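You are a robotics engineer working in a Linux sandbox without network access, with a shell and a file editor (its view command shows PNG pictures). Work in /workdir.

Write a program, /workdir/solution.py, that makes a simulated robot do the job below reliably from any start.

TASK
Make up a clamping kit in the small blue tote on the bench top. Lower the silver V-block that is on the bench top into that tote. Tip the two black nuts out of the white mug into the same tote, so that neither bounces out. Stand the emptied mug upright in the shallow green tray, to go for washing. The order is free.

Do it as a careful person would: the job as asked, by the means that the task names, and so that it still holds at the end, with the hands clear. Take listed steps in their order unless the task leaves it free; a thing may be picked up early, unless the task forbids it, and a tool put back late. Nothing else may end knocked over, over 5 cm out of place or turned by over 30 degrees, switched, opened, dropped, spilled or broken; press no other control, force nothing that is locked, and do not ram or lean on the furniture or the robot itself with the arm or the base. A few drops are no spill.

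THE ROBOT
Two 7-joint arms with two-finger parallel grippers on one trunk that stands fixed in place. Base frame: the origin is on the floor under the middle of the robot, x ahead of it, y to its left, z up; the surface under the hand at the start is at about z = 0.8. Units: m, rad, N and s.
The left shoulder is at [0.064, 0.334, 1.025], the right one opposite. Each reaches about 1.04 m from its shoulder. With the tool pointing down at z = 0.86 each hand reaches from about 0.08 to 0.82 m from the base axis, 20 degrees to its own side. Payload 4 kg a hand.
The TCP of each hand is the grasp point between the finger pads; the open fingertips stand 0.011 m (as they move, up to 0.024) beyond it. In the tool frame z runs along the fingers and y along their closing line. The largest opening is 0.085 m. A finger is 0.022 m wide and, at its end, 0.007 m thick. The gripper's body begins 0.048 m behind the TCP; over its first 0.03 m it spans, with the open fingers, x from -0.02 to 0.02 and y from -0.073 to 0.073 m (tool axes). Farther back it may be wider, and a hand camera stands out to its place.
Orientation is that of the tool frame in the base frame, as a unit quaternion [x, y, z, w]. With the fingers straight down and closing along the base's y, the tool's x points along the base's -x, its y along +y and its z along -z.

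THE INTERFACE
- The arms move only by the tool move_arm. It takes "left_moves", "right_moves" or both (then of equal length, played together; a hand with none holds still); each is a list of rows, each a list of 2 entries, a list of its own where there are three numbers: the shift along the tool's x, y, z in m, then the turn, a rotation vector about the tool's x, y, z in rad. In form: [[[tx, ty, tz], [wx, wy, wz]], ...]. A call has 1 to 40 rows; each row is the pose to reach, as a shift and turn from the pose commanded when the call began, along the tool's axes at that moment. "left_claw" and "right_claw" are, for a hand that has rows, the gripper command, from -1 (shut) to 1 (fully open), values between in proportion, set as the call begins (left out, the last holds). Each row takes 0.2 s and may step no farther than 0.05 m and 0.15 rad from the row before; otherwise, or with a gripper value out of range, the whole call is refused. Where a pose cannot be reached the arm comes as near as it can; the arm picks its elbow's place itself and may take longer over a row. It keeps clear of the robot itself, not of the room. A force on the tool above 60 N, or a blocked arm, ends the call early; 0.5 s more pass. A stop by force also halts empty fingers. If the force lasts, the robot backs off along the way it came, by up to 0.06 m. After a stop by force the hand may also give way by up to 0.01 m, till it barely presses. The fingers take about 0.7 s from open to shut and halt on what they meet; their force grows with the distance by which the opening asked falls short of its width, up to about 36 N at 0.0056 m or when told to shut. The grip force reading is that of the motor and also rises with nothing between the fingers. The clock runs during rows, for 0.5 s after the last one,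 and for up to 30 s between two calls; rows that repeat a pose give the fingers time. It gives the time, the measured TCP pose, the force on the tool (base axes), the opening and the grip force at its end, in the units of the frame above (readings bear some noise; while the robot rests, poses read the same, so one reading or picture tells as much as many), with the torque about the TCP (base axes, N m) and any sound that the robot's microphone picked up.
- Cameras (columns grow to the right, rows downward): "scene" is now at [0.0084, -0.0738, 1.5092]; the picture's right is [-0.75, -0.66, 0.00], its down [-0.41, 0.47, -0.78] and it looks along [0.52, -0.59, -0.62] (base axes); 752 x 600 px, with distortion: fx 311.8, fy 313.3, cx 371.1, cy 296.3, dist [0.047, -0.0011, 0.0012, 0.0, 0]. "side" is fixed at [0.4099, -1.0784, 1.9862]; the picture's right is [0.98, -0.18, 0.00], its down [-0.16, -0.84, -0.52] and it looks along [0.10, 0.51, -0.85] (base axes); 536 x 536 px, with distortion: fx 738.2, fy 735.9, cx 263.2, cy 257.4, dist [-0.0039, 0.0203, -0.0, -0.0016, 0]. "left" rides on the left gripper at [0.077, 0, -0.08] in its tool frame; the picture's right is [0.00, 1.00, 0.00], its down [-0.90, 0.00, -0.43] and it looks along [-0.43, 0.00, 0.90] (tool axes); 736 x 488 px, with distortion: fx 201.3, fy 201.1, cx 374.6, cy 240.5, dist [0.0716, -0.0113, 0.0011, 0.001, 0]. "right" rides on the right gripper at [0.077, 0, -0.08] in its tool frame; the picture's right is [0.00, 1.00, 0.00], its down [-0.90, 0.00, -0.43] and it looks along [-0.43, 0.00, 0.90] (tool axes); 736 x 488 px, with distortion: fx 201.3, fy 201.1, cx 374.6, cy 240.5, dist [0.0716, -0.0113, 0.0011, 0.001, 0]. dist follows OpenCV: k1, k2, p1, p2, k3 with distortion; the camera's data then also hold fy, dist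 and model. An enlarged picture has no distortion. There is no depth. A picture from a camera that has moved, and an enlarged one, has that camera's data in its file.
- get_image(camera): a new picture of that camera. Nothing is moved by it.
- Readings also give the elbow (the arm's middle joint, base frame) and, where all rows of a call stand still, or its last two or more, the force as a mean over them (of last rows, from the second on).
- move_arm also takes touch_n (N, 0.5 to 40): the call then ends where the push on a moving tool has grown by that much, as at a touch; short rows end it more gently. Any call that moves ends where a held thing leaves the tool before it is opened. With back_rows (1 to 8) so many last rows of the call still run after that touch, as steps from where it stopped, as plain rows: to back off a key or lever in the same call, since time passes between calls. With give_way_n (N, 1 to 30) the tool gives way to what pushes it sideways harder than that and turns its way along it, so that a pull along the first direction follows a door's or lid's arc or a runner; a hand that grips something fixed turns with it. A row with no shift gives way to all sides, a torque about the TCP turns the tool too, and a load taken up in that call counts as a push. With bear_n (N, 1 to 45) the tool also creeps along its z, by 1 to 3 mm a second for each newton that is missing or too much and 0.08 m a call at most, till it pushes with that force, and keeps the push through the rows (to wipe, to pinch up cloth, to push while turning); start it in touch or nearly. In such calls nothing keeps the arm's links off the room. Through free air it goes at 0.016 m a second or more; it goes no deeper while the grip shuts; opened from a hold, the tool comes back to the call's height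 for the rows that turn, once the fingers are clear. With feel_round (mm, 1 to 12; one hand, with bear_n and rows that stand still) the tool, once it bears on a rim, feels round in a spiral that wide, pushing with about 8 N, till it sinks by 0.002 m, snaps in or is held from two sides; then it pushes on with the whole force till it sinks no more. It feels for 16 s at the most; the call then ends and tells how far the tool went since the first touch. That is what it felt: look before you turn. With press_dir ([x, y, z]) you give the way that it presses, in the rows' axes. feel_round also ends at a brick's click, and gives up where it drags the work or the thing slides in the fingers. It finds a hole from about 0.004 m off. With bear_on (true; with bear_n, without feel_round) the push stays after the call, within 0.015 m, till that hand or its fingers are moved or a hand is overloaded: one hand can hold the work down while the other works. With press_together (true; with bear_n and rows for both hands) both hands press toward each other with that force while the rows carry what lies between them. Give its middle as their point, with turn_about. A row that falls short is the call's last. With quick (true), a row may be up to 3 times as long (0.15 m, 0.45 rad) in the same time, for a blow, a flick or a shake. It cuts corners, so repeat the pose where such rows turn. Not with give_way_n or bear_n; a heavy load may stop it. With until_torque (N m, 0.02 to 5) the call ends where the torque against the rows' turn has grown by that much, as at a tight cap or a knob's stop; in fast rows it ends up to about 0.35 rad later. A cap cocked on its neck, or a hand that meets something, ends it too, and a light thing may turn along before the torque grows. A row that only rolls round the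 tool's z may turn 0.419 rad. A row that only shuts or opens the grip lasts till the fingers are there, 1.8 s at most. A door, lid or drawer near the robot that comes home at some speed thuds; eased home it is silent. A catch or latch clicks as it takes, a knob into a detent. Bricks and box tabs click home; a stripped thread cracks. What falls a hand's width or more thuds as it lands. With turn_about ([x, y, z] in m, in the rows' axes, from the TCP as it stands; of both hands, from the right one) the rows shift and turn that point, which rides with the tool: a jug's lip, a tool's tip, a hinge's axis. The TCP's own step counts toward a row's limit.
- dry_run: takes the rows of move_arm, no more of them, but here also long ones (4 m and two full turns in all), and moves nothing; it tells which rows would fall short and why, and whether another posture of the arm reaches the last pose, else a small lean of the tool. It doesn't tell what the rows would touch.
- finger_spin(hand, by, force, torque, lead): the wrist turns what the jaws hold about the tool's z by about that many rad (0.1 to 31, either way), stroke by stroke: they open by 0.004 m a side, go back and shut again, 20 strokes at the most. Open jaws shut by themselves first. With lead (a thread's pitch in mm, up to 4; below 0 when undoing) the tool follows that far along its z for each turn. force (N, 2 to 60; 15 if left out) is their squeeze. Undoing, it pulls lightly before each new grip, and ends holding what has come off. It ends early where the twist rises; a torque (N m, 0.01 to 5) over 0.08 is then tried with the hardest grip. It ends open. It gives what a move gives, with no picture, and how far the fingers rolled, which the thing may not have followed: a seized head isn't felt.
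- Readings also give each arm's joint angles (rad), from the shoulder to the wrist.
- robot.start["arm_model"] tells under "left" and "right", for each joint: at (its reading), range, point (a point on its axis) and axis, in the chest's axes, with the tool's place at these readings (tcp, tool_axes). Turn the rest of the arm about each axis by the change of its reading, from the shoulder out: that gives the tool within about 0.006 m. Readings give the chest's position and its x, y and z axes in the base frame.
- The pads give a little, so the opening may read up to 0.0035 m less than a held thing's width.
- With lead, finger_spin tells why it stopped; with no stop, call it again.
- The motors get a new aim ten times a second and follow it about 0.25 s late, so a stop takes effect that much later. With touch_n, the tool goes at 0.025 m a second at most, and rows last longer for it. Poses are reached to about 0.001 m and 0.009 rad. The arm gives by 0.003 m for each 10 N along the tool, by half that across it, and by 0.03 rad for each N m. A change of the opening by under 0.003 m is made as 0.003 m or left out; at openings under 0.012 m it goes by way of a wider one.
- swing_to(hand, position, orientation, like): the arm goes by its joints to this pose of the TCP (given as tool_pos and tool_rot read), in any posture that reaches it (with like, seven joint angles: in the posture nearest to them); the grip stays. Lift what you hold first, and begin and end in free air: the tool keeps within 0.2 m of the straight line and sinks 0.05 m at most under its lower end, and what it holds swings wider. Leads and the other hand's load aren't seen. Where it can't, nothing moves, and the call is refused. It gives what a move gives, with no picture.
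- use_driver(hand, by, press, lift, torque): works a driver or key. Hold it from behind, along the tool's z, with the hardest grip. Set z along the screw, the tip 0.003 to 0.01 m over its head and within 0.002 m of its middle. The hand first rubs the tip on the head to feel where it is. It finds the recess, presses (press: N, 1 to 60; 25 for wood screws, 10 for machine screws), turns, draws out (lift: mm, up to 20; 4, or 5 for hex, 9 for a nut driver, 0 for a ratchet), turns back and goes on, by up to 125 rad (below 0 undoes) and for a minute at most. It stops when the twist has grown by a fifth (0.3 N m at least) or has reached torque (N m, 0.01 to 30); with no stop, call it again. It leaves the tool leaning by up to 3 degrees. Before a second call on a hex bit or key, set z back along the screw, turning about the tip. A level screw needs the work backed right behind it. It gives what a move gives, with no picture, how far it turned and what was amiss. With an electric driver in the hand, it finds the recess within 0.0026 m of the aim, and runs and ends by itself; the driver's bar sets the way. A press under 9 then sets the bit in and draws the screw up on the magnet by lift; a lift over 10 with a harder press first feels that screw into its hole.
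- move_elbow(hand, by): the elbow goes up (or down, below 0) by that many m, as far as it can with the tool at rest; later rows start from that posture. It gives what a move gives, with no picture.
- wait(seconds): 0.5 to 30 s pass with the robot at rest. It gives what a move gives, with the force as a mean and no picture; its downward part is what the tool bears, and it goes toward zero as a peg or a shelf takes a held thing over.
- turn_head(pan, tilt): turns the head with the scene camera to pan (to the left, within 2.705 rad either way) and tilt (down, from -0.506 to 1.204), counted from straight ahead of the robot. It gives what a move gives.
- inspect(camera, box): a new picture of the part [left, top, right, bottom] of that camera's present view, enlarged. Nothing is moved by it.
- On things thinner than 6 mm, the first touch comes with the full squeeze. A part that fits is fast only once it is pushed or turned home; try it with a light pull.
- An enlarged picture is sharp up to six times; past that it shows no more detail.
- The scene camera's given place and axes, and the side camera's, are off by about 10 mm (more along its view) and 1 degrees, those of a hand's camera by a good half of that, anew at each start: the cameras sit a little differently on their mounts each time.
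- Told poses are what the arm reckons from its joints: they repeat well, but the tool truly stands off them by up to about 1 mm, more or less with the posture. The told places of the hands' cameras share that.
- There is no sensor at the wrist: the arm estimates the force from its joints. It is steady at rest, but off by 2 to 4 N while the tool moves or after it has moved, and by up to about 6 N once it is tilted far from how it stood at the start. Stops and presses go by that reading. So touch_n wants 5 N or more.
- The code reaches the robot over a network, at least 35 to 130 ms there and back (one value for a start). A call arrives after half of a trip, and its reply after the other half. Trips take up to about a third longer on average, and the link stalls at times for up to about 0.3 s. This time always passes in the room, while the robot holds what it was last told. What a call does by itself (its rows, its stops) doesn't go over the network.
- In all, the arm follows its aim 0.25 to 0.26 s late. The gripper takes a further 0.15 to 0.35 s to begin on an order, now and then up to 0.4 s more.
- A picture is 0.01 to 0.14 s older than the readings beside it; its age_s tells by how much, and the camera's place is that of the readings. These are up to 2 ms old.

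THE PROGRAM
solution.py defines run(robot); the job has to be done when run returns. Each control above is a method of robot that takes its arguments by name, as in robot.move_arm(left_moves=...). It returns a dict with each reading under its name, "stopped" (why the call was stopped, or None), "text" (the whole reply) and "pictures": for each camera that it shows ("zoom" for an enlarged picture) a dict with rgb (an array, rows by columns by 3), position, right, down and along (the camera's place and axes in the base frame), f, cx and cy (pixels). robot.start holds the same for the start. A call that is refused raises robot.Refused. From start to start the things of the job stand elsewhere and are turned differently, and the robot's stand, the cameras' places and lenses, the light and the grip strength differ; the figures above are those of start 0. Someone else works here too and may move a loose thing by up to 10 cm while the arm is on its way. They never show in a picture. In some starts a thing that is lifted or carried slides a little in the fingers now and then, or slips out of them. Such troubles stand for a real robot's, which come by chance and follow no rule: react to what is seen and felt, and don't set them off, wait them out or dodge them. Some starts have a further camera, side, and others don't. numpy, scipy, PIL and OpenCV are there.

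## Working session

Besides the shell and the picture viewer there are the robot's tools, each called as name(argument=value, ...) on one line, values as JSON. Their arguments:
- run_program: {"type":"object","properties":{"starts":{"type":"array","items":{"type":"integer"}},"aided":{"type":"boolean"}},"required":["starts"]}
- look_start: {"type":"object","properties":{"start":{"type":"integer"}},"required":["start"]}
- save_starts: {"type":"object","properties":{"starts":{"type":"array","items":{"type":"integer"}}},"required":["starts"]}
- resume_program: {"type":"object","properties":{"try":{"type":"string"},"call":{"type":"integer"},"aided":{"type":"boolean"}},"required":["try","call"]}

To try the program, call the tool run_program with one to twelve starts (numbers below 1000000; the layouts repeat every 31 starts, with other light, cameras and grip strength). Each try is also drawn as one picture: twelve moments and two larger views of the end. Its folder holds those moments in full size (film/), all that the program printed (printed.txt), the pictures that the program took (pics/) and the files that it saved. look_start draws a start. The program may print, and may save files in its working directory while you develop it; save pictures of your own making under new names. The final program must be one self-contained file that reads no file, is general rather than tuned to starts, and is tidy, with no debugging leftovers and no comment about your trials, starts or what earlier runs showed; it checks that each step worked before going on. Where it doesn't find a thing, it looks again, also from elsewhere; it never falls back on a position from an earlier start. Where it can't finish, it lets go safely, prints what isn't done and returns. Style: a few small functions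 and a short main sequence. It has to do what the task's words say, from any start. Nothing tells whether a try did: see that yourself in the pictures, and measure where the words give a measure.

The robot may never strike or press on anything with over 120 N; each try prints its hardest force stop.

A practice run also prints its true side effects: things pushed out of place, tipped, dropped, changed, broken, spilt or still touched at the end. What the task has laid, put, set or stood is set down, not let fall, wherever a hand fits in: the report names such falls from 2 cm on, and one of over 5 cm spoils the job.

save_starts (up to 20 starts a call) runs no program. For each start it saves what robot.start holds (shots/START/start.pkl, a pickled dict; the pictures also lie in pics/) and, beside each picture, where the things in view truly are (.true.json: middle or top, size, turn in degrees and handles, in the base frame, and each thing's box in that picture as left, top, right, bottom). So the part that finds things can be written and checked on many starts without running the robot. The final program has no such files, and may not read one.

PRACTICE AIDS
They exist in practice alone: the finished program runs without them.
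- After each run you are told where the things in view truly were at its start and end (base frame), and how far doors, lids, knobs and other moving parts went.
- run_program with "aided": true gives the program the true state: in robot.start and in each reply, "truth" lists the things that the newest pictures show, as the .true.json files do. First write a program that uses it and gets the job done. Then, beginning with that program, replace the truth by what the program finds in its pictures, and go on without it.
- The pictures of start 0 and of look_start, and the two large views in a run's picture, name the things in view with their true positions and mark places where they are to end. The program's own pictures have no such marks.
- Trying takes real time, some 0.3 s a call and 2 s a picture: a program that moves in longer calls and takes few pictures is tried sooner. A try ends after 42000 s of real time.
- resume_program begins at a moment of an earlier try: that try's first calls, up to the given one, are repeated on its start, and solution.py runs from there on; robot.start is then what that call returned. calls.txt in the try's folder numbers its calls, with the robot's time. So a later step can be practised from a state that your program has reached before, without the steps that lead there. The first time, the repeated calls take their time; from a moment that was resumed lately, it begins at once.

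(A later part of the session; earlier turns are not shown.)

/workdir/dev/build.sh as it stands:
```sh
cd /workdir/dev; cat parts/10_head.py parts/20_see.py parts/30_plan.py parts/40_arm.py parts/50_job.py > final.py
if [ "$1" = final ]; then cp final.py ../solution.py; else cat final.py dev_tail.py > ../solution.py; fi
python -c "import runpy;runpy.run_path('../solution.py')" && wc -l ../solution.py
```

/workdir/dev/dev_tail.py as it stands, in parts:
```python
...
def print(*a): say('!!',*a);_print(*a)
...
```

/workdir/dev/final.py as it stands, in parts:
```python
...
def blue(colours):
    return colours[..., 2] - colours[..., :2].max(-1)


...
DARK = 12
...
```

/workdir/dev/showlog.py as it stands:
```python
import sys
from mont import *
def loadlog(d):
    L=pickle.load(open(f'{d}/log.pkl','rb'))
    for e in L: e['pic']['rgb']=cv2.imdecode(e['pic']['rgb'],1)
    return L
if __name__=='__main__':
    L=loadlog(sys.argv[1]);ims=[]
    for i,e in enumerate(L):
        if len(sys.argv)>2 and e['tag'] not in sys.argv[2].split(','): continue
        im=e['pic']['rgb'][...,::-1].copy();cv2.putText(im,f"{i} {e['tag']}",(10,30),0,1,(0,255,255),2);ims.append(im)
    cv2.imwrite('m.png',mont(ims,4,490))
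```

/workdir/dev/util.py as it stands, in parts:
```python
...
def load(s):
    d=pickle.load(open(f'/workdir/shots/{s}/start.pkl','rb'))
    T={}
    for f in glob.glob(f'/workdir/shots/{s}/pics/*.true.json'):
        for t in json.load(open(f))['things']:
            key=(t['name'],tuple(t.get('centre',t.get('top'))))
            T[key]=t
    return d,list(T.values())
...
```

```bash
cd /workdir/dev; cat parts/50_job.py; cat dev_tail.py
```

```text
# ---------------------------------------------------------------- keeping track of things

OVERVIEWS = [HOME, pointing(0.42, -0.65, 1.16, 0.75, rad(32)), pointing(0.43, -0.10, 1.16, -0.65, rad(34))]
WORK_AREA = np.array([0.7, -0.35, BENCH]), 0.56
HEADINGS, NEAR = (0, 1.3, -1.3), 0.12


class Scene:
    """Where the things are and which shapes they show, as the hand's camera last saw them.

    Stale names those that must be found again, and spill is where the mug has lain on its side.
    """

    def __init__(self, robot, arm):
        self.robot, self.arm, self.eye = robot, arm, Eye()
        self.world, self.shapes, self.stale, self.nuts_in_mug, self.spill = {}, {}, set(), True, None

    def picture(self):
        return View(self.robot.get_image(camera="right")["pictures"]["right"])

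    def wide_view(self):
        return self.eye.hide_hand(self.picture(), self.arm.body)

    def close_up(self, name, radius):
        """A view of what lies within a radius of a thing, enlarged if that is only a part of the picture."""
        lens = self.robot.start["pictures"]["right"]
        size = np.array(lens["rgb"].shape[1::-1])
        top = apply(inverse(self.arm.pose @ CAMERA) @ self.world[name], SIZE[name][2] * UP[None])[0]
        half = size / size[1] * lens["f"] * radius / max(top[2], 0.01)
        if half[1] > 0.4 * size[1]:
            return self.wide_view()
        middle = pixels(lens, top).clip(half, size - 1 - half)
        reply = self.robot.inspect(camera="right", box=np.r_[middle - half, middle + half].astype(int).tolist())
        return self.eye.hide_hand(View(reply["pictures"]["zoom"]), self.arm.body)

    def go_over(self, name, heading, slant=0.0):
        """Bring the camera over a thing; with a load in the hand it looks past that at a slant."""
        top, reach = self.world[name][:3, 3] + SIZE[name][2] * UP, 0.28 if name in BINS else 0.23
        slant, lead = (rad(35), 0) if self.arm.held else (slant, rad(14))
        spots = lookouts(top, heading, slant, reach, lead, self.arm.body, self.world)
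        self.arm.approach([*spots, HOME[None]], self.world)

    def overviews(self):
        for pose in OVERVIEWS:
            self.arm.approach([pose[None]], self.world)
            yield self.wide_view()

    def views_over(self, *spots):
        for spot in spots:
            self.go_over(*spot)
            yield self.wide_view()

    def survey(self):
        """Find all things and the wall behind the bench, and learn from them how the camera sits."""
        views = list(self.overviews())
        things = {name: self.eye.scan(views, name, *WORK_AREA)[0][1] for name in LARGE}
        walls = [wall for _, wall in self.eye.scan(views, "wall", *WORK_AREA)
                 if all((inverse(wall) @ thing)[0, 3] < -0.05 for thing in things.values())]
        self.world = {**things, "wall": walls[0]} if walls else things
        views += self.views_over(("tray", -0.8), ("mug", 1.2, rad(20)), ("mug", -1.2, rad(20)), ("tote", 0.8))
        things = {name: self.eye.scan(views[3:], name, pose[:3, 3], NEAR)[0][1] for name, pose in things.items()}
        self.world.update(self.eye.fit(views, things, (0.025, 0.015, 0.008, 0.005, 0.003), calibrate=True))
        views = [self.eye.hide_hand(view, self.arm.body) for view in views]
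        self.world["mug"] = self.eye.scan(views, "handle", self.world["mug"][:3, 3], 0)[0][1]
        self.world["block"] = self.eye.scan(views, "block", *WORK_AREA)[0][1]

    def is_in(self, pose, name):
        return (abs((inverse(self.world[name]) @ pose)[:2, 3]) < SIZE[name][:2] / 2 - BIN_WALL).all()

    def seated(self, name, pose):
        """Pose of a thing that stands upright at this place, on the bench or on the floor of a bin."""
        raised = name not in BINS and any(self.is_in(pose, other) for other in BINS)
        return standing(pose[0, 3], pose[1, 3], yaw_of(pose), BENCH + BIN_FLOOR * raised)

    def recognise(self, view, name):
        """Tell whether a view shows a thing near its last known place, and note where."""
        was = self.world[name]
        for shape in LOOKS.get(name, [name]):
            match = self.seated(name, self.eye.scan([view], shape, was[:3, 3], NEAR)[0][1])
            pose = self.eye.recognise(view, shape, (was, match))
            if pose is not None:
                self.world[name], self.shapes[name] = self.study_mug(view, pose) if shape == "mug" else pose, shape
                self.stale.discard(name)
                return True
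        return False

    def sight(self, name):
        return self.recognise(self.close_up(name, NEAR + 0.7 * SIZE[name][0]), name)

    def study_mug(self, view, pose):
        """Note if the mug holds nuts; returns its pose, turned to the handle if that shows and else as before."""
        self.nuts_in_mug |= self.eye.sees_nuts(view, pose)
        score, turned = self.eye.scan([view], "handle", pose[:3, 3], 0)[0]
        return turned if score > 0.7 else pose @ turn("z", yaw_of(self.world["mug"]) - yaw_of(pose))

    def study_fallen_mug(self):
        """Look at both ends of the mug that lies on its side; returns its pose in the frame of its place."""
        self.locate("mug")
        place = self.spill = self.world["mug"]
        heading = yaw_of(place) - bearing(place)
        top, *sides = self.views_over(("mug", 0), *[("mug", wrap(heading + flip), rad(35)) for flip in (0, np.pi)])
        return self.eye.fallen_mug(top, sides, place)

    def finds_spilt_nut(self):
        for heading in HEADINGS if self.spill is not None else ():
            self.world["nut"] = self.spill
            self.go_over("nut", heading)
            if self.sight("nut"):
                return True
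        self.spill, self.world = None, others(self.world, "nut")
        return False

    def glance(self, view, target=None):
        """Note the large things that a view shows to be gone, and make the place of a target exact."""
        names = {target, *LARGE} & set(self.world)
        if target and self.recognise(view, target):
            names.remove(target)
        self.stale |= {name for name in names if self.eye.is_gone(view, self.shapes.get(name, name), self.world[name])}

    def guesses(self, name):
        """Yield places to look at and headings to look from: the last known place, then matches all over the bench."""
        yield from itertools.product([self.world[name]], HEADINGS)
        views = [*self.overviews(), *self.views_over(("tray", 0), ("tote", 0))]
        for some in [views] + [[view] for view in views]:
            yield self.eye.scan(some, name, *WORK_AREA)[0][1], 0

    def locate(self, name):
        last = self.world[name]
        self.stale.discard(name)
        for guess, heading in self.guesses(name):
            self.world[name] = guess
            self.go_over(name, heading)
            if self.sight(name):
                return
        self.world[name] = last
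        raise Lost(f"the {name} is nowhere to be seen")

    def refresh(self):
        for name in sorted(self.stale):
            self.locate(name)

    def lies_in(self, name, target):
        """Find a thing afresh, and whatever else has been moved, and tell whether it is in a bin."""
        self.locate(name)
        self.glance(self.wide_view())
        self.refresh()
        return self.is_in(self.world[name], target)

    def check_held_mug(self):
        """See how the mug sits in the fingers; tells whether nuts show in it."""
        view = self.picture()
        self.arm.hold("mug", self.eye.held_mug(view, self.arm.pose, self.arm.grip))
        has_nuts = self.eye.sees_nuts(view, self.arm.pose @ self.arm.grip)
        self.glance(self.eye.hide_hand(view, self.arm.body))
        return has_nuts

    def shows_both_nuts(self):
        for heading in HEADINGS:
            self.go_over("tote", heading)
            view = self.close_up("tote", 0.14)
            self.recognise(view, "tote")
            if self.eye.count_nuts(view, self.world["tote"], self.world["block"]) >= 2:
                return True
        return False


# ---------------------------------------------------------------- handling

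class Worker:
    """Picks up, pours and sets down; the trail holds the poses by which the hand came into a tight place."""

    def __init__(self, robot):
        self.arm = Arm(robot)
        self.scene = Scene(robot, self.arm)
        self.trail, self.dead_ends, self.origin, self.pours = [], [], None, 0

    def travel(self, paths, target, looks, slack, touch_n):
        """Feel along a path planned for a target, and see at some of its poses that all is still in place.

        Tells whether it ended at a touch; one within slack of the path's end counts as arrival.
        """
        arm, scene = self.arm, self.scene
        paths = (path for path in paths if not any(is_near(path[-1], end, 0.02, 0.25) for end in self.dead_ends))
        path, planned, drift = arm.approach(paths, scene.world), scene.world[target], np.zeros(3)
        for index, pose in enumerate(path):
            stopped = index and arm.follow([shift(*drift) @ pose], step=0.01, swing=0.03, touch_n=touch_n)
            if stopped and is_near(arm.pose, shift(*drift) @ path[-1], slack, 0.1):
                return True
            if not stopped:
                self.trail.append(arm.pose)
            if not stopped and index in looks:
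                scene.glance(scene.wide_view(), target)
                drift = (scene.world[target] - planned)[:3, 3]
            if stopped or np.linalg.norm(drift) > 0.012:
                scene.stale.add(target)
            if scene.stale:
                self.dead_ends.append(path[-1])
                raise Trouble(stopped or f"the {' and the '.join(scene.stale)} seemed to have been moved")
        return False

    def withdraw(self, offset=0.0):
        """Go back along the trail, an offset behind it, and on upward till the hand is over all things."""
        way, self.trail = [pose @ shift(z=-offset) for pose in self.trail[::-1]], []
        end = way[-1] if way else self.arm.pose
        self.arm.go([*way, shift(z=max(0, BENCH + 0.15 - end[2, 3])) @ end], step=0.02)

    def pick(self, name, grasps, looks, lie=shift()):
        arm, world = self.arm, self.scene.world
        arm.set_opening(OPENING[name])
        self.travel(grasps, name, looks, slack=0.006, touch_n=12)
        arm.set_opening(0)
        if not HELD_WIDTH[name][0] < arm.width < HELD_WIDTH[name][1]:
            arm.set_opening(OPENING[name])
            raise Trouble(f"the fingers missed the {name}")
        self.trail, self.origin = [], world.pop(name)
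        arm.hold(name, inverse(arm.pose) @ self.origin @ lie)
        arm.go(lift(world, arm.pose, arm.body), step=0.02)

    def pick_fallen_mug(self):
        """Take the mug from its side and raise its mouth."""
        lie, world = self.scene.study_fallen_mug(), self.scene.world
        self.pick("mug", mug_grasps(world, world["mug"] @ lie), (), lie)
        self.arm.go([self.arm.pose @ turn("y", rad(30))])

    def return_nut(self):
        """Let the held nut into the mug, to be tipped out of it."""
        paths = nut_paths(self.scene.world, "mug", MUG_H + 0.012, self.arm.body)
        self.travel(paths, "mug", looks=(0,), slack=0.01, touch_n=7)
        self.scene.nuts_in_mug, self.pours = True, 0
        self.release()

    def release(self):
        arm, name = self.arm, self.arm.held
        self.scene.world[name] = self.scene.seated(name, arm.pose @ arm.grip)
        arm.set_opening(OPEN if name == "mug" else arm.width + 0.012)
        self.withdraw(offset=0.008)

    def set_down(self, lowerings, target):
        paths = (np.array([*path, shift(z=-0.015) @ path[-1]]) for path in lowerings)
        if not self.travel(paths, target, looks=(0, 2), slack=0.032, touch_n=7):
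            raise Trouble(f"the {self.arm.held} met no floor in the {target}")
        self.release()

    def pour(self):
        self.scene.check_held_mug()
        self.scene.refresh()
        if inverse(self.arm.grip)[2, 3] > MUG_H - 0.012:
            print("The mug has slid and hangs by its rim; it is set down to be taken anew.")
            return self.put_back()
        self.travel(pourings(self.scene.world, self.arm.grip), "tote", looks=(0, 1), slack=0, touch_n=12)
        self.pours += 1
        self.trail[:0] = self.arm.way_back[::-1]
        self.withdraw()
        self.scene.nuts_in_mug = self.scene.check_held_mug()

    def recover(self, trouble):
        """Get the hand clear after a step that did not work, and find again what is in doubt."""
        if isinstance(trouble, Slip):
            self.release()
        else:
            self.withdraw()
        self.scene.refresh()

    def put_back(self):
        """Set the held thing down where it was taken."""
        path = shift(z=np.array([0.125, -0.015])) @ self.origin @ inverse(self.arm.grip)
        self.arm.approach([path], self.scene.world)
        self.trail = [path[0]]
        self.arm.follow(path[1:], step=0.01, touch_n=7)
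        self.release()


# ---------------------------------------------------------------- the job
# Each step does what is next for its goal and tells whether that goal is seen to be met.

def find_things(worker):
    worker.arm.swing("left", PARKED, PARKED_JOINTS)
    worker.arm.swing("right", HOME, HOME_JOINTS)
    worker.scene.survey()
    return True


def stow_block(worker):
    arm, scene = worker.arm, worker.scene
    if arm.held:
        worker.set_down(block_lowerings(scene.world, arm.grip, arm.width), "tote")
    elif scene.lies_in("block", "tote"):
        return True
    else:
        worker.pick("block", block_grasps(scene.world), looks=(0, 2, 3))


def empty_and_stand_mug(worker):
    arm, scene = worker.arm, worker.scene
    may_pour = worker.pours < 3
    if arm.held == "nut":
        worker.return_nut()
    elif arm.held and scene.nuts_in_mug and may_pour:
        worker.pour()
    elif arm.held:
        scene.locate("tray")
        scene.check_held_mug()
        scene.refresh()
        worker.set_down(mug_lowerings(scene.world, arm.grip), "tray")
    else:
        in_tray = scene.lies_in("mug", "tray")
        if scene.shapes["mug"] == "fallen mug":
            worker.pick_fallen_mug()
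        elif scene.finds_spilt_nut():
            worker.pick("nut", nut_paths(scene.world, "nut", 0.01, hand_balls(OPENING["nut"])), looks=(0, 2))
        elif in_tray and not (scene.nuts_in_mug and may_pour):
            return True
        else:
            worker.pick("mug", mug_grasps(scene.world, scene.world["mug"]), looks=(0, 1, 3))


def see_nuts(worker):
    return worker.scene.shows_both_nuts()


def let_go(worker):
    if worker.arm.held:
        worker.put_back()
    return True


def rest(worker):
    worker.arm.approach([HOME[None]], worker.scene.world)
    return True


def persist(worker, step, rounds):
    """Repeat a step, recovering from what goes wrong, till its goal is met; tells whether it is."""
    trouble = None
    for _ in range(rounds):
        before, trouble = trouble, None
        try:
            if before:
                worker.recover(before)
            if step(worker):
                return True
        except (Trouble, worker.arm.robot.Refused) as error:
            print(f"{step.__name__}: {error}")
            if isinstance(error, Lost) and isinstance(before, Lost):
                break
            trouble = error
    return False


def run(robot):
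    worker = Worker(robot)
    if not persist(worker, find_things, 3):
        print("Not done: any of the job; the things on the bench were not found.")
        return
    for step, rounds, goal in ((stow_block, 14, "the V-block in the tote"),
                               (empty_and_stand_mug, 30, "the emptied mug upright in the tray"),
                               (see_nuts, 2, "both nuts in the tote, as far as can be seen")):
        if not persist(worker, step, rounds):
            print(f"Not done: {goal}.")
            persist(worker, let_go, 3)
    persist(worker, rest, 2)


import pickle, time, traceback
LOG=[];OUT=[];T={};NAMES=dict(block='vee block',tote='small parts tote',mug='mug',tray='finished parts tote');TAG=['start']
def say(*a): OUT.append(' '.join(str(x) for x in a))
def _pack(p):
    q=dict(p);q['rgb']=cv2.imencode('.png',p['rgb'])[1];return q
def _take(r):
    tr=r.get('truth') or []
    if isinstance(tr,dict): tr=tr['things']
    for k,n in NAMES.items():
        for t in tr:
            if t['name']==n and 'tilt' in t:
                c=np.array(t['centre']);a=rad(t['yaw'])
                if k=='mug': c=c-0.019*np.array([np.cos(a),np.sin(a),0])
                if c[2]<0.87 or k in BINS:
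                    p=standing(c[0],c[1],a)
                    if k in T and np.abs(p-T[k])[:2,3].max()>0.003: say('   ~~',k,'moved by',((p-T[k])[:2,3]*1e3).round(),'tilt',t['tilt'])
                    T[k]=p
                else: T.pop(k,None)
    return tr
def _err(k,a):
    if k not in T: return f'{k}({a[0,3]:.3f},{a[1,3]:.3f},{np.degrees(yaw_of(a)):.0f})'
    d=(a-T[k])[:2,3]*1e3;n=1 if k=='mug' else 2
    return f'{k}[{d[0]:.1f},{d[1]:.1f},{np.degrees(wrap(n*(yaw_of(a)-yaw_of(T[k])))/n):.1f}]'
class Spy:
    def __init__(s,r): s.r=r;s.start=r.start;s.Refused=r.Refused;s.last=r.start
    def __getattr__(s,n):
        def f(**k):
            r=getattr(s.r,n)(**k)
            if 'clock' in r: s.last=r
            if n in('get_image','inspect'):
                tr=_take(r);LOG.append(dict(tag=TAG[0],pic=_pack(r['pictures']['right' if n=='get_image' else 'zoom']),pose=W[0].arm.pose,truth=tr,width=W[0].arm.width,held=W[0].arm.held,grip=W[0].arm.grip,world=dict(W[0].scene.world),mount=W[0].scene.eye.mount))
            if n=='move_arm':
                LOW[0]=min(LOW[0],r['right_elbow'][2])
                for l in r['text'].split('\n'):
                    if 'leant' in l: say('!!',l)
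                h=[l for l in r['text'].split('\n') if l.startswith('heard')]
                if r['stopped'] or h: say('    .',str(r['stopped'])[15:75],h,'w',r['right_width'],'F',r['right_ft_force'],'z %.3f'%r['right_tool_pos'][2])
            return r
        return f
W=[];FITS=[];LOW=[9]
def _wrap(cls,name,after=None,tag=False):
    old=getattr(cls,name)
    def f(self,*a,**k):
        if tag: TAG[0]=name+' '+' '.join(x for x in a if isinstance(x,str))
        if tag==2: say('>',TAG[0],'t %.0f cpu %.0f'%(self.arm.reading['clock'],time.process_time()))
        out=old(self,*a,**k)
        if after: after(self,out,*a,**k)
        return out
    setattr(cls,name,f)
def _deg(p): return 'az%.0f lean%.0f roll%.0f'%(np.degrees(wrap(np.arctan2(p[1,2],p[0,2])-bearing(p))),np.degrees(np.arccos(-p[2,2])),np.degrees(np.arcsin(p[2,1])))
_wrap(Eye,'refit',lambda s,o,v,n,p,**k:n!='held mug' and FITS.append('%.2f/%.2f'%(o[2],o[1])))
def _sight(s,o,v,n): LOG[-1]['tag']=n;say('  #%d'%(len(LOG)-1),'ok' if o else 'NO',_err(n,s.world[n]),*FITS,'nuts' if s.nuts_in_mug and n=='mug' else '');FITS.clear()
_wrap(Scene,'recognise',_sight)
_wrap(Eye,'is_gone',lambda s,o,v,n,p:o and say('  #%d GONE'%(len(LOG)-1),_err(n,p)))
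_wrap(Scene,'survey',lambda s,o:say('  survey',*[_err(k,p) for k,p in s.world.items()],'mount',(to_vector(s.eye.mount)*1e3).round(1)),2)
def _held(s,o):
    p=s.arm.pose@s.arm.grip;t=[t for t in LOG[-1]['truth'] if t['name']=='mug']
    say('  #%d held tilt %.0f'%(len(LOG)-1,np.degrees(np.arccos(p[2,2].clip(-1,1)))),'depth %.0f'%(1e3*(MUG_H-inverse(s.arm.grip)[2,3])),'nuts' if o else 'empty',*([t[0]['tilt'],((apply(p,np.array([[.019,0,.0475]]))[0]-t[0]['centre'])*1e3).round()] if t else []))
_wrap(Scene,'check_held_mug',_held,1)
_wrap(Eye,'count_nuts',lambda s,o,*a:say('  #%d count'%(len(LOG)-1),o))
_wrap(Scene,'locate',None,2)
for _n in('pick','set_down','pour','recover','put_back'): _wrap(Worker,_n,None,2)
_wrap(Worker,'travel',lambda s,o,paths,target,*a,**k:say('  end',_deg(s.arm.pose),'touch' if o else '','foot %.4f'%(s.arm.pose@s.arm.grip)[2,3] if s.arm.held else '','gap %.0f'%(1e3*clearance(np.array([*s.trail,s.arm.pose]),s.arm.body,{k:v for k,v in s.scene.world.items() if s.arm.held or k!=target}).min())))
_wrap(Arm,'set_opening',lambda s,o,w:w==0 and say('  width',s.width,'force',s.reading['right_finger_force']))
def _can(s,o,way,path):
    e=s.ease([*way,*path])
    if e<.15 or not o: say('  can' if o else '  cannot','way' if way else 'here','%.2f'%e)
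_wrap(Arm,'can_follow',_can)
_wrap(Worker,'__init__',lambda s,o,r:W.append(s))
_print=print
def print(*a): say('!!',*a);_print(*a)
_run=run
def run(robot):
    spy=Spy(robot);_take(robot.start)
    try: _run(spy)
    except Exception: say(traceback.format_exc());_print(traceback.format_exc()[-300:])
    finally:
        say('END t',spy.last['clock'],'cpu %.0f'%time.process_time(),'pics',len(LOG),'elbow %.2f'%LOW[0])
        pickle.dump(LOG,open('log.pkl','wb'));open('out.txt','w').write('\n'.join(OUT)+'\n')
```

```bash
cd /workdir/dev; sh build.sh; cat smoke.py | head -60; timeout 550 python smoke.py 016_start23 23; head -c 2500 /tmp/smoke/out.txt; ls /workdir/runs
```

```text
1225 ../solution.py
"""Replay: ideal arm, pictures taken from a logged run (nearest pose). python smoke.py RUN SHOT"""
import sys,os
from showlog import *
L=loadlog('../runs/'+sys.argv[1]);d=load(int(sys.argv[2]))[0]
exec(open('../solution.py').read())
class Fake:
    class Refused(Exception): pass
    def __init__(s):
        s.start=d;s.r=dict(d);s.arm=Arm.__new__(Arm);s.arm.robot=s;a=s.arm;a.reading=s.r;s.i=0
        m,c=d['arm_model']['right'],np.array(d['chest position']);a.points,a.axes=m['point']+c,unit(np.array(m['axis']));a.zero=np.array(m['at']);a.tool=shift(*m['tcp']+c);a.tool[:3,:3]=np.transpose(m['tool_axes'])
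        s.r.update(stopped=None,text='')
    def put(s,p): s.r['right_tool_pos']=p[:3,3].tolist();s.r['right_tool_rot']=Rotation.from_matrix(p[:3,:3]).as_quat().tolist()
    def swing_to(s,hand,position,orientation,like):
        if hand=='right': s.put(HOME);s.r['right_joint angles']=[-0.073,-0.316,0.19,1.859,-0.091,1.0,0.29];s.move_arm([[[0,0,0],[0,0,0]]]*3)
        return dict(s.r)
    def dry_run(s,right_moves): assert len(right_moves)<=40;return dict(text='')
    def move_arm(s,right_moves,right_claw=None,touch_n=None):
        assert len(right_moves)<=40
        p0=s.arm.pose;q=np.array(s.r['right_joint angles']);s.r['stopped']=None;a=W[0].arm
        for row in right_moves:
            p=p0@from_vector(np.ravel(row))
            for _ in range(2):
                t,pts,ax=s.arm.links(q);J=np.vstack([np.cross(ax,t[:3,3]-pts).T,ax.T]);q=q+J.T@np.linalg.solve(J@J.T+1e-4*np.eye(6),np.r_[p[:3,3]-t[:3,3],to_vector(p@inverse(t))[3:]])
            s.put(p)
            if touch_n==7 and apply(p@a.grip,thing_balls(a.held)[:,:3])[:,2].min()<0.806+(.005 if a.held=='mug' else .002): s.r['stopped']='x'*15+'touch';break
        s.r['right_joint angles']=q
        if right_claw is not None: s.r['right_width']=(right_claw+1)/2*OPEN if right_claw>-1 else 0.05 if s.r['right_width']<.07 else .078
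        return dict(s.r)
    def pic(s,zoom):
        p=s.arm.pose;a=W[0].arm
        c=[np.linalg.norm((e['pose']-p)[:3,3])+.3*angle_between(e['pose'],p)+.01*((e['pic']['f']>202)!=zoom)+(e['held']!=a.held)+.002*abs(i-s.i) for i,e in enumerate(L)]
        s.i=int(np.argmin(c));e=L[s.i];return dict(pictures=dict(right=e['pic'],zoom=e['pic']),truth=e['truth'])
    def get_image(s,camera): return s.pic(False)
    def inspect(s,camera,box): assert 0<=box[0]<box[2]<736 and 0<=box[1]<box[3]<488;return s.pic(True)
os.makedirs('/tmp/smoke',exist_ok=True);os.chdir('/tmp/smoke');run(Fake())
> survey  t 0 cpu 1
  survey tote[-1.4,0.6,-0.1] tray[-1.4,0.5,-0.3] mug[-1.6,-0.6,-2.0] wall(0.920,-0.690,0) block[-2.0,1.0,0.0] mount [  5.9   0.8  -4.3  -5.1  -6.8 -13.5]
> locate block t 0 cpu 6
  #7 ok block[-0.8,0.2,0.1] 1.00/1.00 1.00/1.00 
> pick block t 0 cpu 6
  #9 ok block[-1.0,0.3,0.1] 0.81/1.00 0.81/1.00 
  #10 ok block[-0.8,0.1,0.2] 0.81/1.00 0.81/1.00 
  #11 ok block[-0.4,-0.3,0.1] 0.81/1.00 0.81/1.00 
  end az-162 lean0 roll0   gap 14
  width 0.05 force 0.0
> set_down tote t 0 cpu 8
  #12 ok tote[-1.3,0.4,-0.0] 0.71/0.71 0.71/0.71 
  #13 ok tote[-1.3,0.6,-0.0] 0.65/0.65 0.65/0.65 
    . touch [] w 0.05 F [0.0, 0.0, 0.0] z 0.839
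  end az-40 lean0 roll0 touch foot 0.8051 gap 16
> locate block t 0 cpu 9
  #14 ok block[-0.8,0.2,0.3] 1.00/1.00 1.00/1.00 
> locate mug t 0 cpu 10
  #16 ok mug[-1.0,-0.7,-2.0] 0.94/1.00 0.94/1.00 nuts
> pick mug t 0 cpu 10
  can here 0.14
   ~~ block moved by [  65. -127.] tilt 0
  #18 ok mug[-1.4,-0.7,-2.0] 0.94/1.00 0.92/1.00 nuts
  #19 ok mug[-1.4,-0.7,-2.0] 0.94/1.00 0.92/1.00 nuts
  #20 ok mug[-1.4,-0.7,-2.0] 0.94/1.00 0.92/1.00 nuts
  end az-54 lean56 roll0   gap 4
  width 0.078 force 0.0
> pour  t 0 cpu 13
   ~~ block moved by [-65. 127.] tilt 0
  #21 held tilt 1 depth 25 nuts 0 [-1. -1. -2.]
  #22 ok tote[-1.5,0.7,-0.0] 0.71/0.71 0.71/0.71 
  #23 ok tote[-1.5,0.7,-0.0] 0.71/0.71 0.71/0.71 
  end az-45 lean111 roll50  foot 1.0495 gap 13
  #24 held tilt 1 depth 25 nuts 0 [-1. -1. -2.]
> pour  t 0 cpu 16
  #25 held tilt 1 depth 25 nuts 0 [-1. -1. -2.]
  #26 ok tote[-1.5,0.7,-0.0] 0.71/0.71 0.71/0.71 
  #27 ok tote[-1.5,0.7,-0.0] 0.71/0.71 0.71/0.71 
  end az-38 lean111 roll50  foot 1.0521 gap 14
  #28 held tilt 1 depth 25 nuts 0 [-1. -1. -2.]
> pour  t 0 cpu 19
  #29 held tilt 1 depth 25 nuts 0 [-1. -1. -2.]
  #30 ok tote[-1.5,0.7,-0.0] 0.71/0.71 0.71/0.71 
  #31 ok tote[-1.5,0.7,-0.0] 0.71/0.71 0.71/0.71 
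  end az-37 lean111 roll50  foot 1.0537 gap 14
  #32 held tilt 1 depth 25 nuts 0 [-1. -1. -2.]
> locate tray t 0 cpu 22
  #33 ok tray[-0.8,0.3,-0.4] 0.52/0.52 0.52/0.52 
  #34 held tilt 29 depth 25 empty 1 [-162.  -32.   50.]
> set_down tray t 0 cpu 23
  #35 ok tray[-0.8,0.3,-0.4] 0.52/0.52 0.52/0.52 
  #36 ok tray[-1.3,0.4,-0.3] 0.56/0.56 0.56/0.56 
    . touch [] w 0.078 F [0.0, 0.0, 0.0] z 0.875
  end az-69 lean56 roll-0 touch foot 0.8050 gap 18
> locate mug t 0 cpu 24
  #37 ok mug[-0.5,1.1,-1.0] 0.97/1.00 1.00/1.00 nuts
   ~~ block moved by [  63. -126.] tilt 0
   ~~ mug moved by [-163. -146.] tilt 0
  #3003_start0
004_start0
005_start0
006_start0
007_start0
007_start1
008_start1
008_start2
008_start3
008_start4
008_start5
008_start6
009_start1
009_start10
009_start11
009_start2
009_start3
009_start5
009_start6
009_start7
009_start8
009_start9
010_start9
011_start9
012_start9
013_start20
013_start22
013_start30
013_start37
013_start40
013_start56
014_start2
014_start23
014_start37
014_start56
015_start20
015_start23
015_start37
016_start20
016_start23
016_start37
017_start62
017_start63
017_start64
017_start65
017_start66
017_start67
018_start62
018_start63
018_start64
018_start65
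018_start66
018_start67
019_start64
020_start69
020_start70
020_start71
020_start72
020_start73
020_start74
020_start75
020_start76
021_start77
021_start78
021_start79
021_start80
021_start81
021_start83
021_start84
022_start80
023_start80
024_start80
025_start71
026_start71
numpy/lib/_nanfunctions_impl.py:1406: RuntimeWarning: All-NaN slice encountered
  return _nanquantile_unchecked(
<string>:352: RuntimeWarning: All-NaN slice encountered
```

```bash
cd /workdir/dev; cat t3.py; echo ------; cat t4.py; echo ------; cat pics.py; echo -----; cat rep.sh; echo ----; cat p5.py; echo ----; cat resume_head.py; echo; echo ---; cat util.py
```

```text
from pics import *
import glob
tiles=[];D=[]
for d in sorted(glob.glob('../runs/018_*')+glob.glob('../runs/02[016]_*')):
    L=loadlog(d)
    for i,e in list(enumerate(L))[-3:]:
        if e['tag']!='tote' or e['held']: continue
        eye,v=rebuild(e);tote=e['world']['tote'];tote=eye.refit(v,'tote',tote)[0]
        floor=np.dstack(np.meshgrid(*[span(h+.005,.001) for h in SIZE['tote'][:2]/2],0.015))
        c=v.sample(apply(eye.relative(v,tote),floor))
        nuts=[apply(inverse(tote),np.array([t['centre']]))[0] for t in e['truth'] if t['name'].endswith(' nut')]
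        rays=inverse(eye.relative(v,tote))[:3,3]-floor;sights=floor+np.linspace(-0.01,0.035,6)[:,None,None,None]*rays/rays[...,2:];beside=distance('block',apply(inverse(e['world']['block'])@tote,sights)).min(0)>0.003
        D.append((d[8:],i,c,nuts,beside,eye.count_nuts(v,tote,e['world']['block'])))
        im=(np.nan_to_num(c[...,2::-1]-DARK).clip(0)/255)**.6*255;im=im.astype(np.uint8).copy()
        for n in nuts: cv2.circle(im,(int(n[0]*1e3+105),int(n[1]*1e3+75)),20,(0,255,255),1)
        cv2.putText(im,f'{d[-2:]}#{i} n{D[-1][-1]}',(2,14),0,.5,(255,255,255),1);tiles.append(im)
pickle.dump(D,open('totes.pkl','wb'));cv2.imwrite('m.png',mont(tiles,7,270));print(len(D))
------
from pics import *
D=pickle.load(open('totes.pkl','rb'))
def count(c,beside,mode,th,k,op,amin):
    c=c[15:-15,15:-15];beside=beside[15:-15,15:-15]
    c=np.nan_to_num(c,nan=50)
    t={'log':blue(np.log(c)),'log6':blue(np.log(c-6)),'lin':blue(c),'B':c[...,2]-DARK,'logBR':np.log(c[...,2]/c[...,0]),'linBR':c[...,2]-c[...,0]}[mode]
    t=cv2.GaussianBlur(t,(0,0),1.2)
    ref=cv2.morphologyEx(t,cv2.MORPH_CLOSE,np.ones((k,k))) if k else 1
    m=cv2.morphologyEx(np.uint8(beside&(t<th*ref)),cv2.MORPH_OPEN,np.ones((op,op)))
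    a=cv2.connectedComponentsWithStats(m)[2][1:,cv2.CC_STAT_AREA]
    return int((a>amin).sum()+(a>900).sum()),a
R=[]
for mode,th,k,op,amin in itertools.product(('log','log6','lin','logBR','linBR'),np.arange(.25,.76,.05),(0,35,45),(3,5,7),(80,120,170)):
    if k==0 and 'lin' in mode: continue
    ok=sum(count(c,b,mode,th,k,op,amin)[0]==len(n) for _,_,c,n,b,_ in D);R.append((ok,mode,round(th,2),k,op,amin))
R.sort(reverse=True);print(R[:24])
r=R[0]
for d,i,c,n,b,_ in D: print(d[-2:],len(n),count(c,b,*r[1:])[1],end='; ')
------
"""python pics.py RUN:idx,idx ... -> m.png with the world's outlines drawn"""
import sys
from showlog import *
exec(open('final.py').read())
def rebuild(e,hide=True):
    eye=Eye();eye.mount=e['mount'];v=View(e['pic'])
    body=loaded_hand(e['width'],e['held'],e['grip']) if e['held'] else hand_balls(e['width'])
    return eye,(eye.hide_hand(v,body) if hide else v)
import os;FALLEN=os.environ.get('F')
def draw(eye,v,w):
    im=v.lens['rgb'].copy();h=np.isnan(v.colours[...,0]);im[h]=im[h]//4*3;im[h,0]+=30
    for k,p in w.items():
        if k=='wall': continue
        if k=='mug' and FALLEN: k='fallen mug'
        seen,found,rays=eye.trace(v,k,p,SHAPES[k].cell+.001)
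        c=apply(eye.relative(v,p),SHAPES[k].outline[:,:3])
        for q,z,s,f in zip(pixels(v.lens,c),c[:,2],seen,found):
            if abs(q).max()<2000 and z>0: cv2.circle(im,tuple(int(t) for t in q*8),14,(255,255,0) if f else (255,0,0) if s else (0,255,255),-1,cv2.LINE_AA,3)
    return im[...,::-1].copy()
if __name__=='__main__':
    ims=[]
    for a in sys.argv[1:]:
        d,idx=a.split(':');L=loadlog('../runs/'+d)
        for i in eval('['+idx+']'):
            e=L[i];im=draw(*rebuild(e),e['world']);cv2.putText(im,f"{d[4:]} #{i} {e['tag']}",(10,24),0,.8,(0,255,255),2);ims.append(im)
    cv2.imwrite('m.png',mont(ims,3,640))
-----
cd /workdir/runs
for d in "$@"; do echo "== $d"; python - $d <<'P'
import sys,re
o=[]
for l in open(sys.argv[1]+'/out.txt'):
    l=l.strip()
    m=re.match(r'#\d+ ok \w+\[(.*?),(.*?),(.*?)\] (\S+) (\S+)( nuts)?$',l)
    if m and max(abs(float(m[1])),abs(float(m[2])))<3 and abs(float(m[3]))<6 and max(float(x.split('/')[0])/max(.01,float(x.split('/')[1])) for x in(m[4],m[5]))>0.74: continue
    if re.match(r'#\d+ ok \w+\(',l) and len(l.split())<7 and max(float(x.split('/')[0])/max(.01,float(x.split('/')[1])) for x in l.split()[3:5])>0.74: continue
    if re.match(r'#\d+ NO (tote|tray)\S+ (\S+)/\2 ',l): continue
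    if l.startswith('> ') and 'recover' not in l: continue
    if 'changed by as much' in l: l='T'+l[l.index(' z'):]
    if 'heard' in l and 'right hand' not in l: l=l[l.index('heard')+7:l.index("']")]
    o.append(re.sub(r'\s+',' ',l))
print(' | '.join(o))
P
done
----
def run(robot):
    w,e=restore(robot,'020_start71',34);w.origin=standing(.51,-.377,-1.57)
    go_on(w,(empty_and_stand_mug,12),(see_nuts,2))
----

def restore(robot, logdir, index, model_from=20):
    """dev only: a Worker in the state of a logged picture"""
    e=pickle.load(open(f'/workdir/runs/{logdir}/log.pkl','rb'))[index]
    d=pickle.load(open(f'/workdir/shots/{model_from}/start.pkl','rb'))
    spy=Spy(robot);spy.start=dict(robot.wait(seconds=0.5));spy.last=spy.start
    spy.start.update(arm_model=d['arm_model'],pictures=robot.get_image(camera='right')['pictures'])
    w=Worker(spy);w.scene.world=dict(e['world']);w.scene.eye.mount=e['mount']
    if e['held']: w.arm.hold(e['held'],e['grip'])
    return w,e
def finish(w):
    say('END t',w.arm.reading['clock'],'cpu %.0f'%time.process_time(),'pics',len(LOG))
    pickle.dump(LOG,open('log.pkl','wb'));open('out.txt','w').write('\n'.join(OUT)+'\n')
def go_on(w,*steps):
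    try:
        for step,n in steps: say('STEP',step.__name__,persist(w,step,n))
    except Exception: say(traceback.format_exc())
    finish(w)

---
import pickle, json, glob, numpy as np, cv2
def load(s):
    d=pickle.load(open(f'/workdir/shots/{s}/start.pkl','rb'))
    T={}
    for f in glob.glob(f'/workdir/shots/{s}/pics/*.true.json'):
        for t in json.load(open(f))['things']:
            key=(t['name'],tuple(t.get('centre',t.get('top'))))
            T[key]=t
    return d,list(T.values())
def get(T,n):
    r=[t for t in T if t['name']==n]
    return r[0] if r else None
def project(p,P):
    d=P-p['position'];z=d@p['along'];z=np.where(z>1e-3,z,np.nan);x=d@p['right']/z;y=d@p['down']/z
    if 'dist' in p:
        k1,k2,p1,p2,k3=p['dist'];r2=np.minimum(x*x+y*y,5);k=1+k1*r2+k2*r2*r2+k3*r2**3
        x,y=x*k+2*p1*x*y+p2*(r2+2*x*x),y*k+p1*(r2+2*y*y)+2*p2*x*y
    return np.stack([p['cx']+p['f']*x,p['cy']+p.get('fy',p['f'])*y],-1)
def top(p,z,x0=0.1,x1=1.3,y0=-1.3,y1=0.7,res=0.0025):
    X,Y=np.meshgrid(np.arange(x1,x0,-res),np.arange(y1,y0,-res),indexing='ij')
    uv=np.nan_to_num(project(p,np.dstack([X,Y,X*0+z])),nan=-9).astype(np.float32)
    return cv2.remap(p['rgb'],uv[...,0],uv[...,1],cv2.INTER_LINEAR)
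def ray(p,u,v):
    K=np.array([[p['f'],0,p['cx']],[0,p.get('fy',p['f']),p['cy']],[0,0,1]])
    x,y=cv2.undistortPoints(np.array([[[u,v]]],float),K,p.get('dist',np.zeros(5)))[0,0]
    d=p['along']+x*p['right']+y*p['down'];return p['position'],d/np.linalg.norm(d)
def tri(rs):
    A=sum(np.eye(3)-np.outer(d,d) for o,d in rs);b=sum((np.eye(3)-np.outer(d,d))@o for o,d in rs);return np.linalg.solve(A,b)
```

```bash
cd /workdir/dev; python t3.py
```

```text
28
```

View /workdir/dev/m.png

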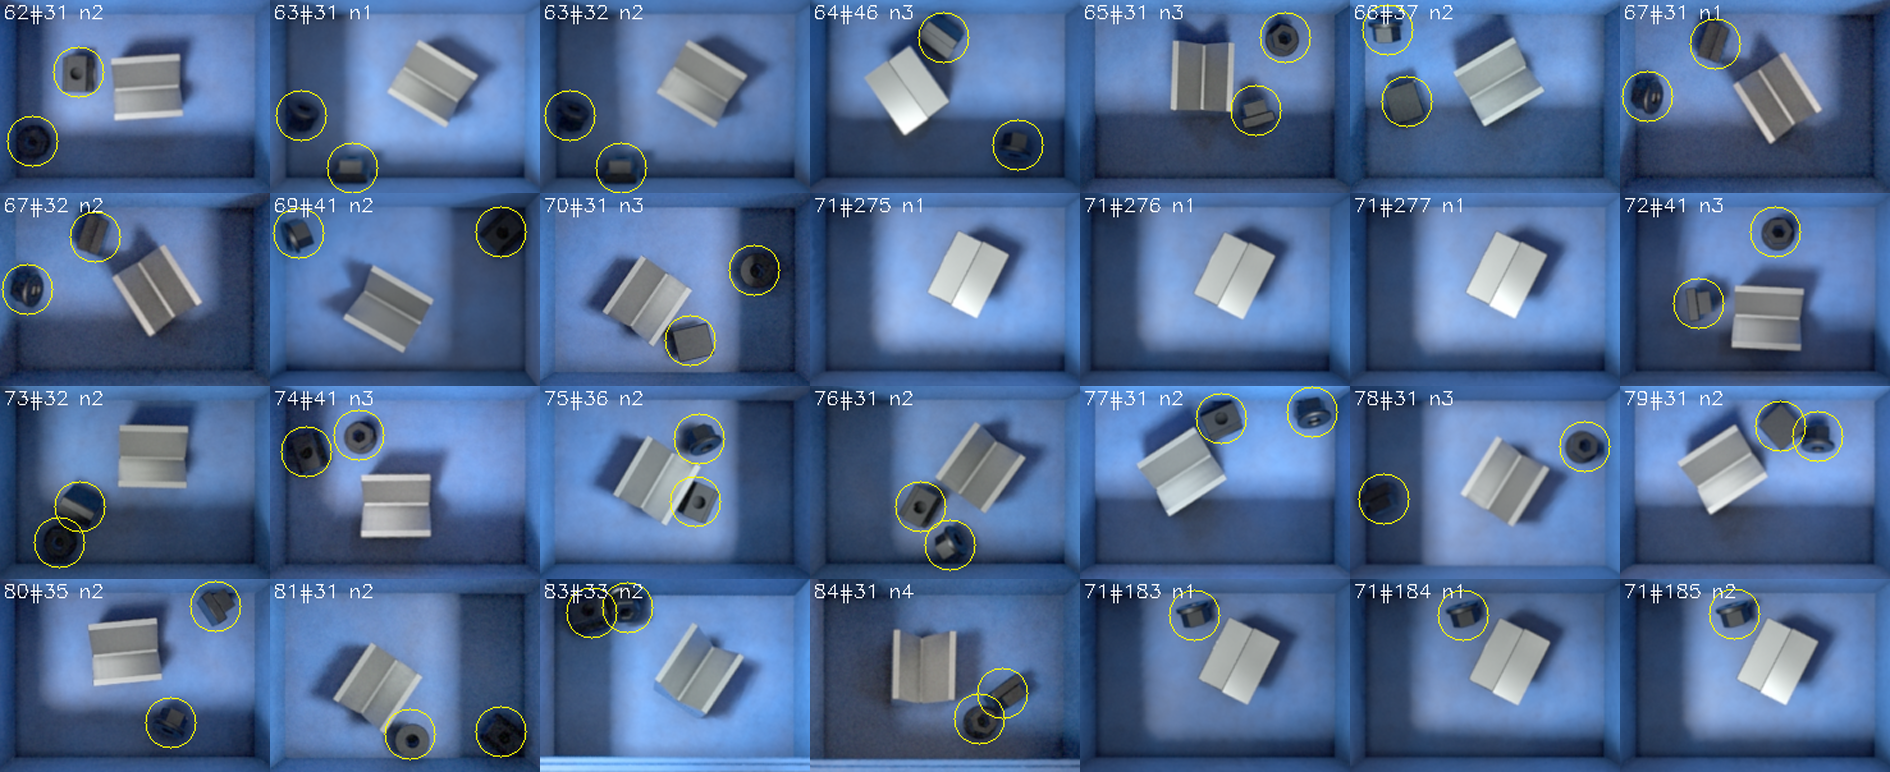

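```bash
cd /workdir/dev; cat > t4.py <<'E'
from pics import *
D=pickle.load(open('totes.pkl','rb'))
def tone(c,mode):
    c=np.nan_to_num(c,nan=50)
    return {'log':lambda:blue(np.log(c)),'log6':lambda:blue(np.log(c-6)),'lin':lambda:blue(c),'logBR':lambda:np.log(c[...,2]/c[...,0]),'linBR':lambda:c[...,2]-c[...,0],'B':lambda:c[...,2]-DARK}[mode]()
def count(t,beside,th,k,op,amin,m0):
    t=t[m0:-m0,m0:-m0];beside=beside[m0:-m0,m0:-m0]
    t=cv2.GaussianBlur(t,(0,0),1.2)
    ref=cv2.morphologyEx(t,cv2.MORPH_CLOSE,cv2.getStructuringElement(cv2.MORPH_ELLIPSE,(k,k))) if k>1 else np.median(t) if k else 1
    m=cv2.morphologyEx(np.uint8(beside&(t<th*ref)),cv2.MORPH_OPEN,cv2.getStructuringElement(cv2.MORPH_ELLIPSE,(op,op)))
    _,lab,st,cen=cv2.connectedComponentsWithStats(m);a=st[1:,cv2.CC_STAT_AREA]
    return a,cen[1:]+m0
def score(a,cen,n,amin,big):
    hit=np.zeros(len(n),int);fp=0
    for ai,c in zip(a,cen):
        if ai<=amin: continue
        d=[np.hypot(p[0]*1e3+105-c[0],p[1]*1e3+75-c[1]) for p in n]
        if not d or min(d)>20: fp+=1
    return fp==0 and int((a>amin).sum()+(a>big).sum())==len(n)
R=[]
N=[[p for p in d[3] if abs(p[0])<.1 and abs(p[1])<.07] for d in D]
for mode in ('log','log6','lin','logBR','linBR','B'):
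  Tn=[tone(d[2],mode) for d in D]
  for th,k,op,m0 in itertools.product(np.arange(.3,.81,.05),(0,1,35,45),(5,7,9),(12,15)):
    if k==0 and mode not in('log','log6','logBR'): continue
    res=[count(t,d[4],th,k,op,0,m0) for t,d in zip(Tn,D)]
    for amin,big in itertools.product((60,100,150),(650,750,850)):
        R.append((sum(score(*r,n,amin,big) for r,n in zip(res,N)),mode,round(float(th),2),k,op,amin,m0,big))
R.sort(reverse=True)
for r in R[:14]: print(r)
r=R[0]
for d,n in zip(D,N): print(d[0][-2:],len(n),count(tone(d[2],r[1]),d[4],*r[2:7])[0],end='; ')
E
timeout 570 python t4.py
```

```text
(28, 'logBR', 0.6, 35, 5, 60, 15, 850)
(28, 'logBR', 0.6, 35, 5, 60, 15, 750)
(28, 'logBR', 0.6, 35, 5, 60, 12, 850)
(28, 'logBR', 0.6, 35, 5, 60, 12, 750)
(28, 'lin', 0.4, 35, 7, 60, 15, 850)
(28, 'lin', 0.4, 35, 5, 60, 15, 850)
(27, 'logBR', 0.75, 35, 9, 150, 12, 850)
(27, 'logBR', 0.7, 35, 9, 100, 12, 750)
(27, 'logBR', 0.7, 35, 7, 150, 12, 850)
(27, 'logBR', 0.7, 35, 7, 60, 15, 850)
(27, 'logBR', 0.65, 35, 9, 60, 12, 850)
(27, 'logBR', 0.65, 35, 9, 60, 12, 750)
(27, 'logBR', 0.65, 35, 5, 100, 12, 750)
(27, 'logBR', 0.65, 35, 5, 60, 12, 850)
62 2 [646 311]; 63 2 [ 64 179]; 63 2 [ 17 151 171]; 64 2 [525 244]; 65 2 [434 435]; 66 2 [202 676]; 67 2 [478 136]; 67 2 [488 164]; 69 2 [628 218]; 70 2 [623 691]; 71 0 []; 71 0 []; 71 0 []; 72 2 [433 410]; 73 2 [998]; 74 2 [447 573]; 75 2 [137 505]; 76 2 [663 227]; 77 2 [555  61]; 78 2 [392 297]; 79 2 [635 100]; 80 2 [250 181]; 81 2 [389 463  11  11]; 83 2 [327  21  67  17  48]; 84 2 [407  50 508]; 71 1 [190]; 71 1 [189]; 71 1 [185]; 
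```

```bash
cd /workdir/dev; sed -n '1,/^R=\[\]/p' t4.py > t4b.py; cat >> t4b.py <<'E'
N=[[p for p in d[3] if abs(p[0])<.1 and abs(p[1])<.07] for d in D]
for r in (('lin',.35,35,7,0,15),('lin',.4,35,7,0,15),('lin',.45,35,7,0,15),('logBR',.65,35,7,0,15)):
  print(r)
  for d,n in zip(D,N): print(d[0][-2:],len(n),count(tone(d[2],r[0]),d[4],*r[1:])[0],end='; ')
  print()
E
python t4b.py
```

```text
('lin', 0.35, 35, 7, 0, 15)
62 2 [669  60]; 63 2 [ 60 152]; 63 2 [134 151]; 64 2 [443 160]; 65 2 [493 351]; 66 2 [250 679]; 67 2 [513 168]; 67 2 [526 196]; 69 2 [248 337]; 70 2 [528 748]; 71 0 []; 71 0 []; 71 0 []; 72 2 [489 302]; 73 2 [850]; 74 2 [487 449]; 75 2 [406 507]; 76 2 [769 207]; 77 2 [544  77]; 78 2 [482 241]; 79 2 [974]; 80 2 [248 145]; 81 2 [ 33 537  81  33]; 83 2 [40 62 40]; 84 2 [955]; 71 1 [225]; 71 1 [210]; 71 1 [253]; 
('lin', 0.4, 35, 7, 0, 15)
62 2 [701  93]; 63 2 [141 162  18]; 63 2 [170 168]; 64 2 [475 188]; 65 2 [515 390]; 66 2 [266 722]; 67 2 [548 232]; 67 2 [567 252]; 69 2 [391 271  20]; 70 2 [577 788]; 71 0 []; 71 0 [25]; 71 0 [12]; 72 2 [515 330]; 73 2 [910]; 74 2 [518 500]; 75 2 [473 525]; 76 2 [803 257]; 77 2 [574 179]; 78 2 [511 257]; 79 2 [1071]; 80 2 [262 169]; 81 2 [240 561]; 83 2 [86 74 54]; 84 2 [1032]; 71 1 [297]; 71 1 [269  22]; 71 1 [300  18]; 
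('lin', 0.45, 35, 7, 0, 15)
62 2 [737 235  20]; 63 2 [183 180  40  36]; 63 2 [249 177  28  24]; 64 2 [507 214]; 65 2 [552 409]; 66 2 [311 766]; 67 2 [582 277]; 67 2 [601 288]; 69 2 [506 288]; 70 2 [614 824]; 71 0 [25]; 71 0 [46]; 71 0 [28]; 72 2 [540 354]; 73 2 [972]; 74 2 [546 549]; 75 2 [521 536]; 76 2 [826 270  16]; 77 2 [596 248]; 78 2 [531 266]; 79 2 [1154]; 80 2 [271 199]; 81 2 [332 599]; 83 2 [104  96  67]; 84 2 [1104]; 71 1 [336  12]; 71 1 [300  93  78]; 71 1 [336  45]; 
('logBR', 0.65, 35, 7, 0, 15)
62 2 [669 366]; 63 2 [105 194]; 63 2 [179 191]; 64 2 [552 260]; 65 2 [454 475]; 66 2 [216 704]; 67 2 [490 157]; 67 2 [502 174]; 69 2 [649 232]; 70 2 [663 718]; 71 0 []; 71 0 []; 71 0 []; 72 2 [457 444]; 73 2 [1011]; 74 2 [473 604]; 75 2 [147 513]; 76 2 [705 241]; 77 2 [580  33]; 78 2 [401 308]; 79 2 [652 120]; 80 2 [257 193]; 81 2 [407 481]; 83 2 [388  27  78]; 84 2 [431  78 548]; 71 1 [194]; 71 1 [193]; 71 1 [189]; 
```

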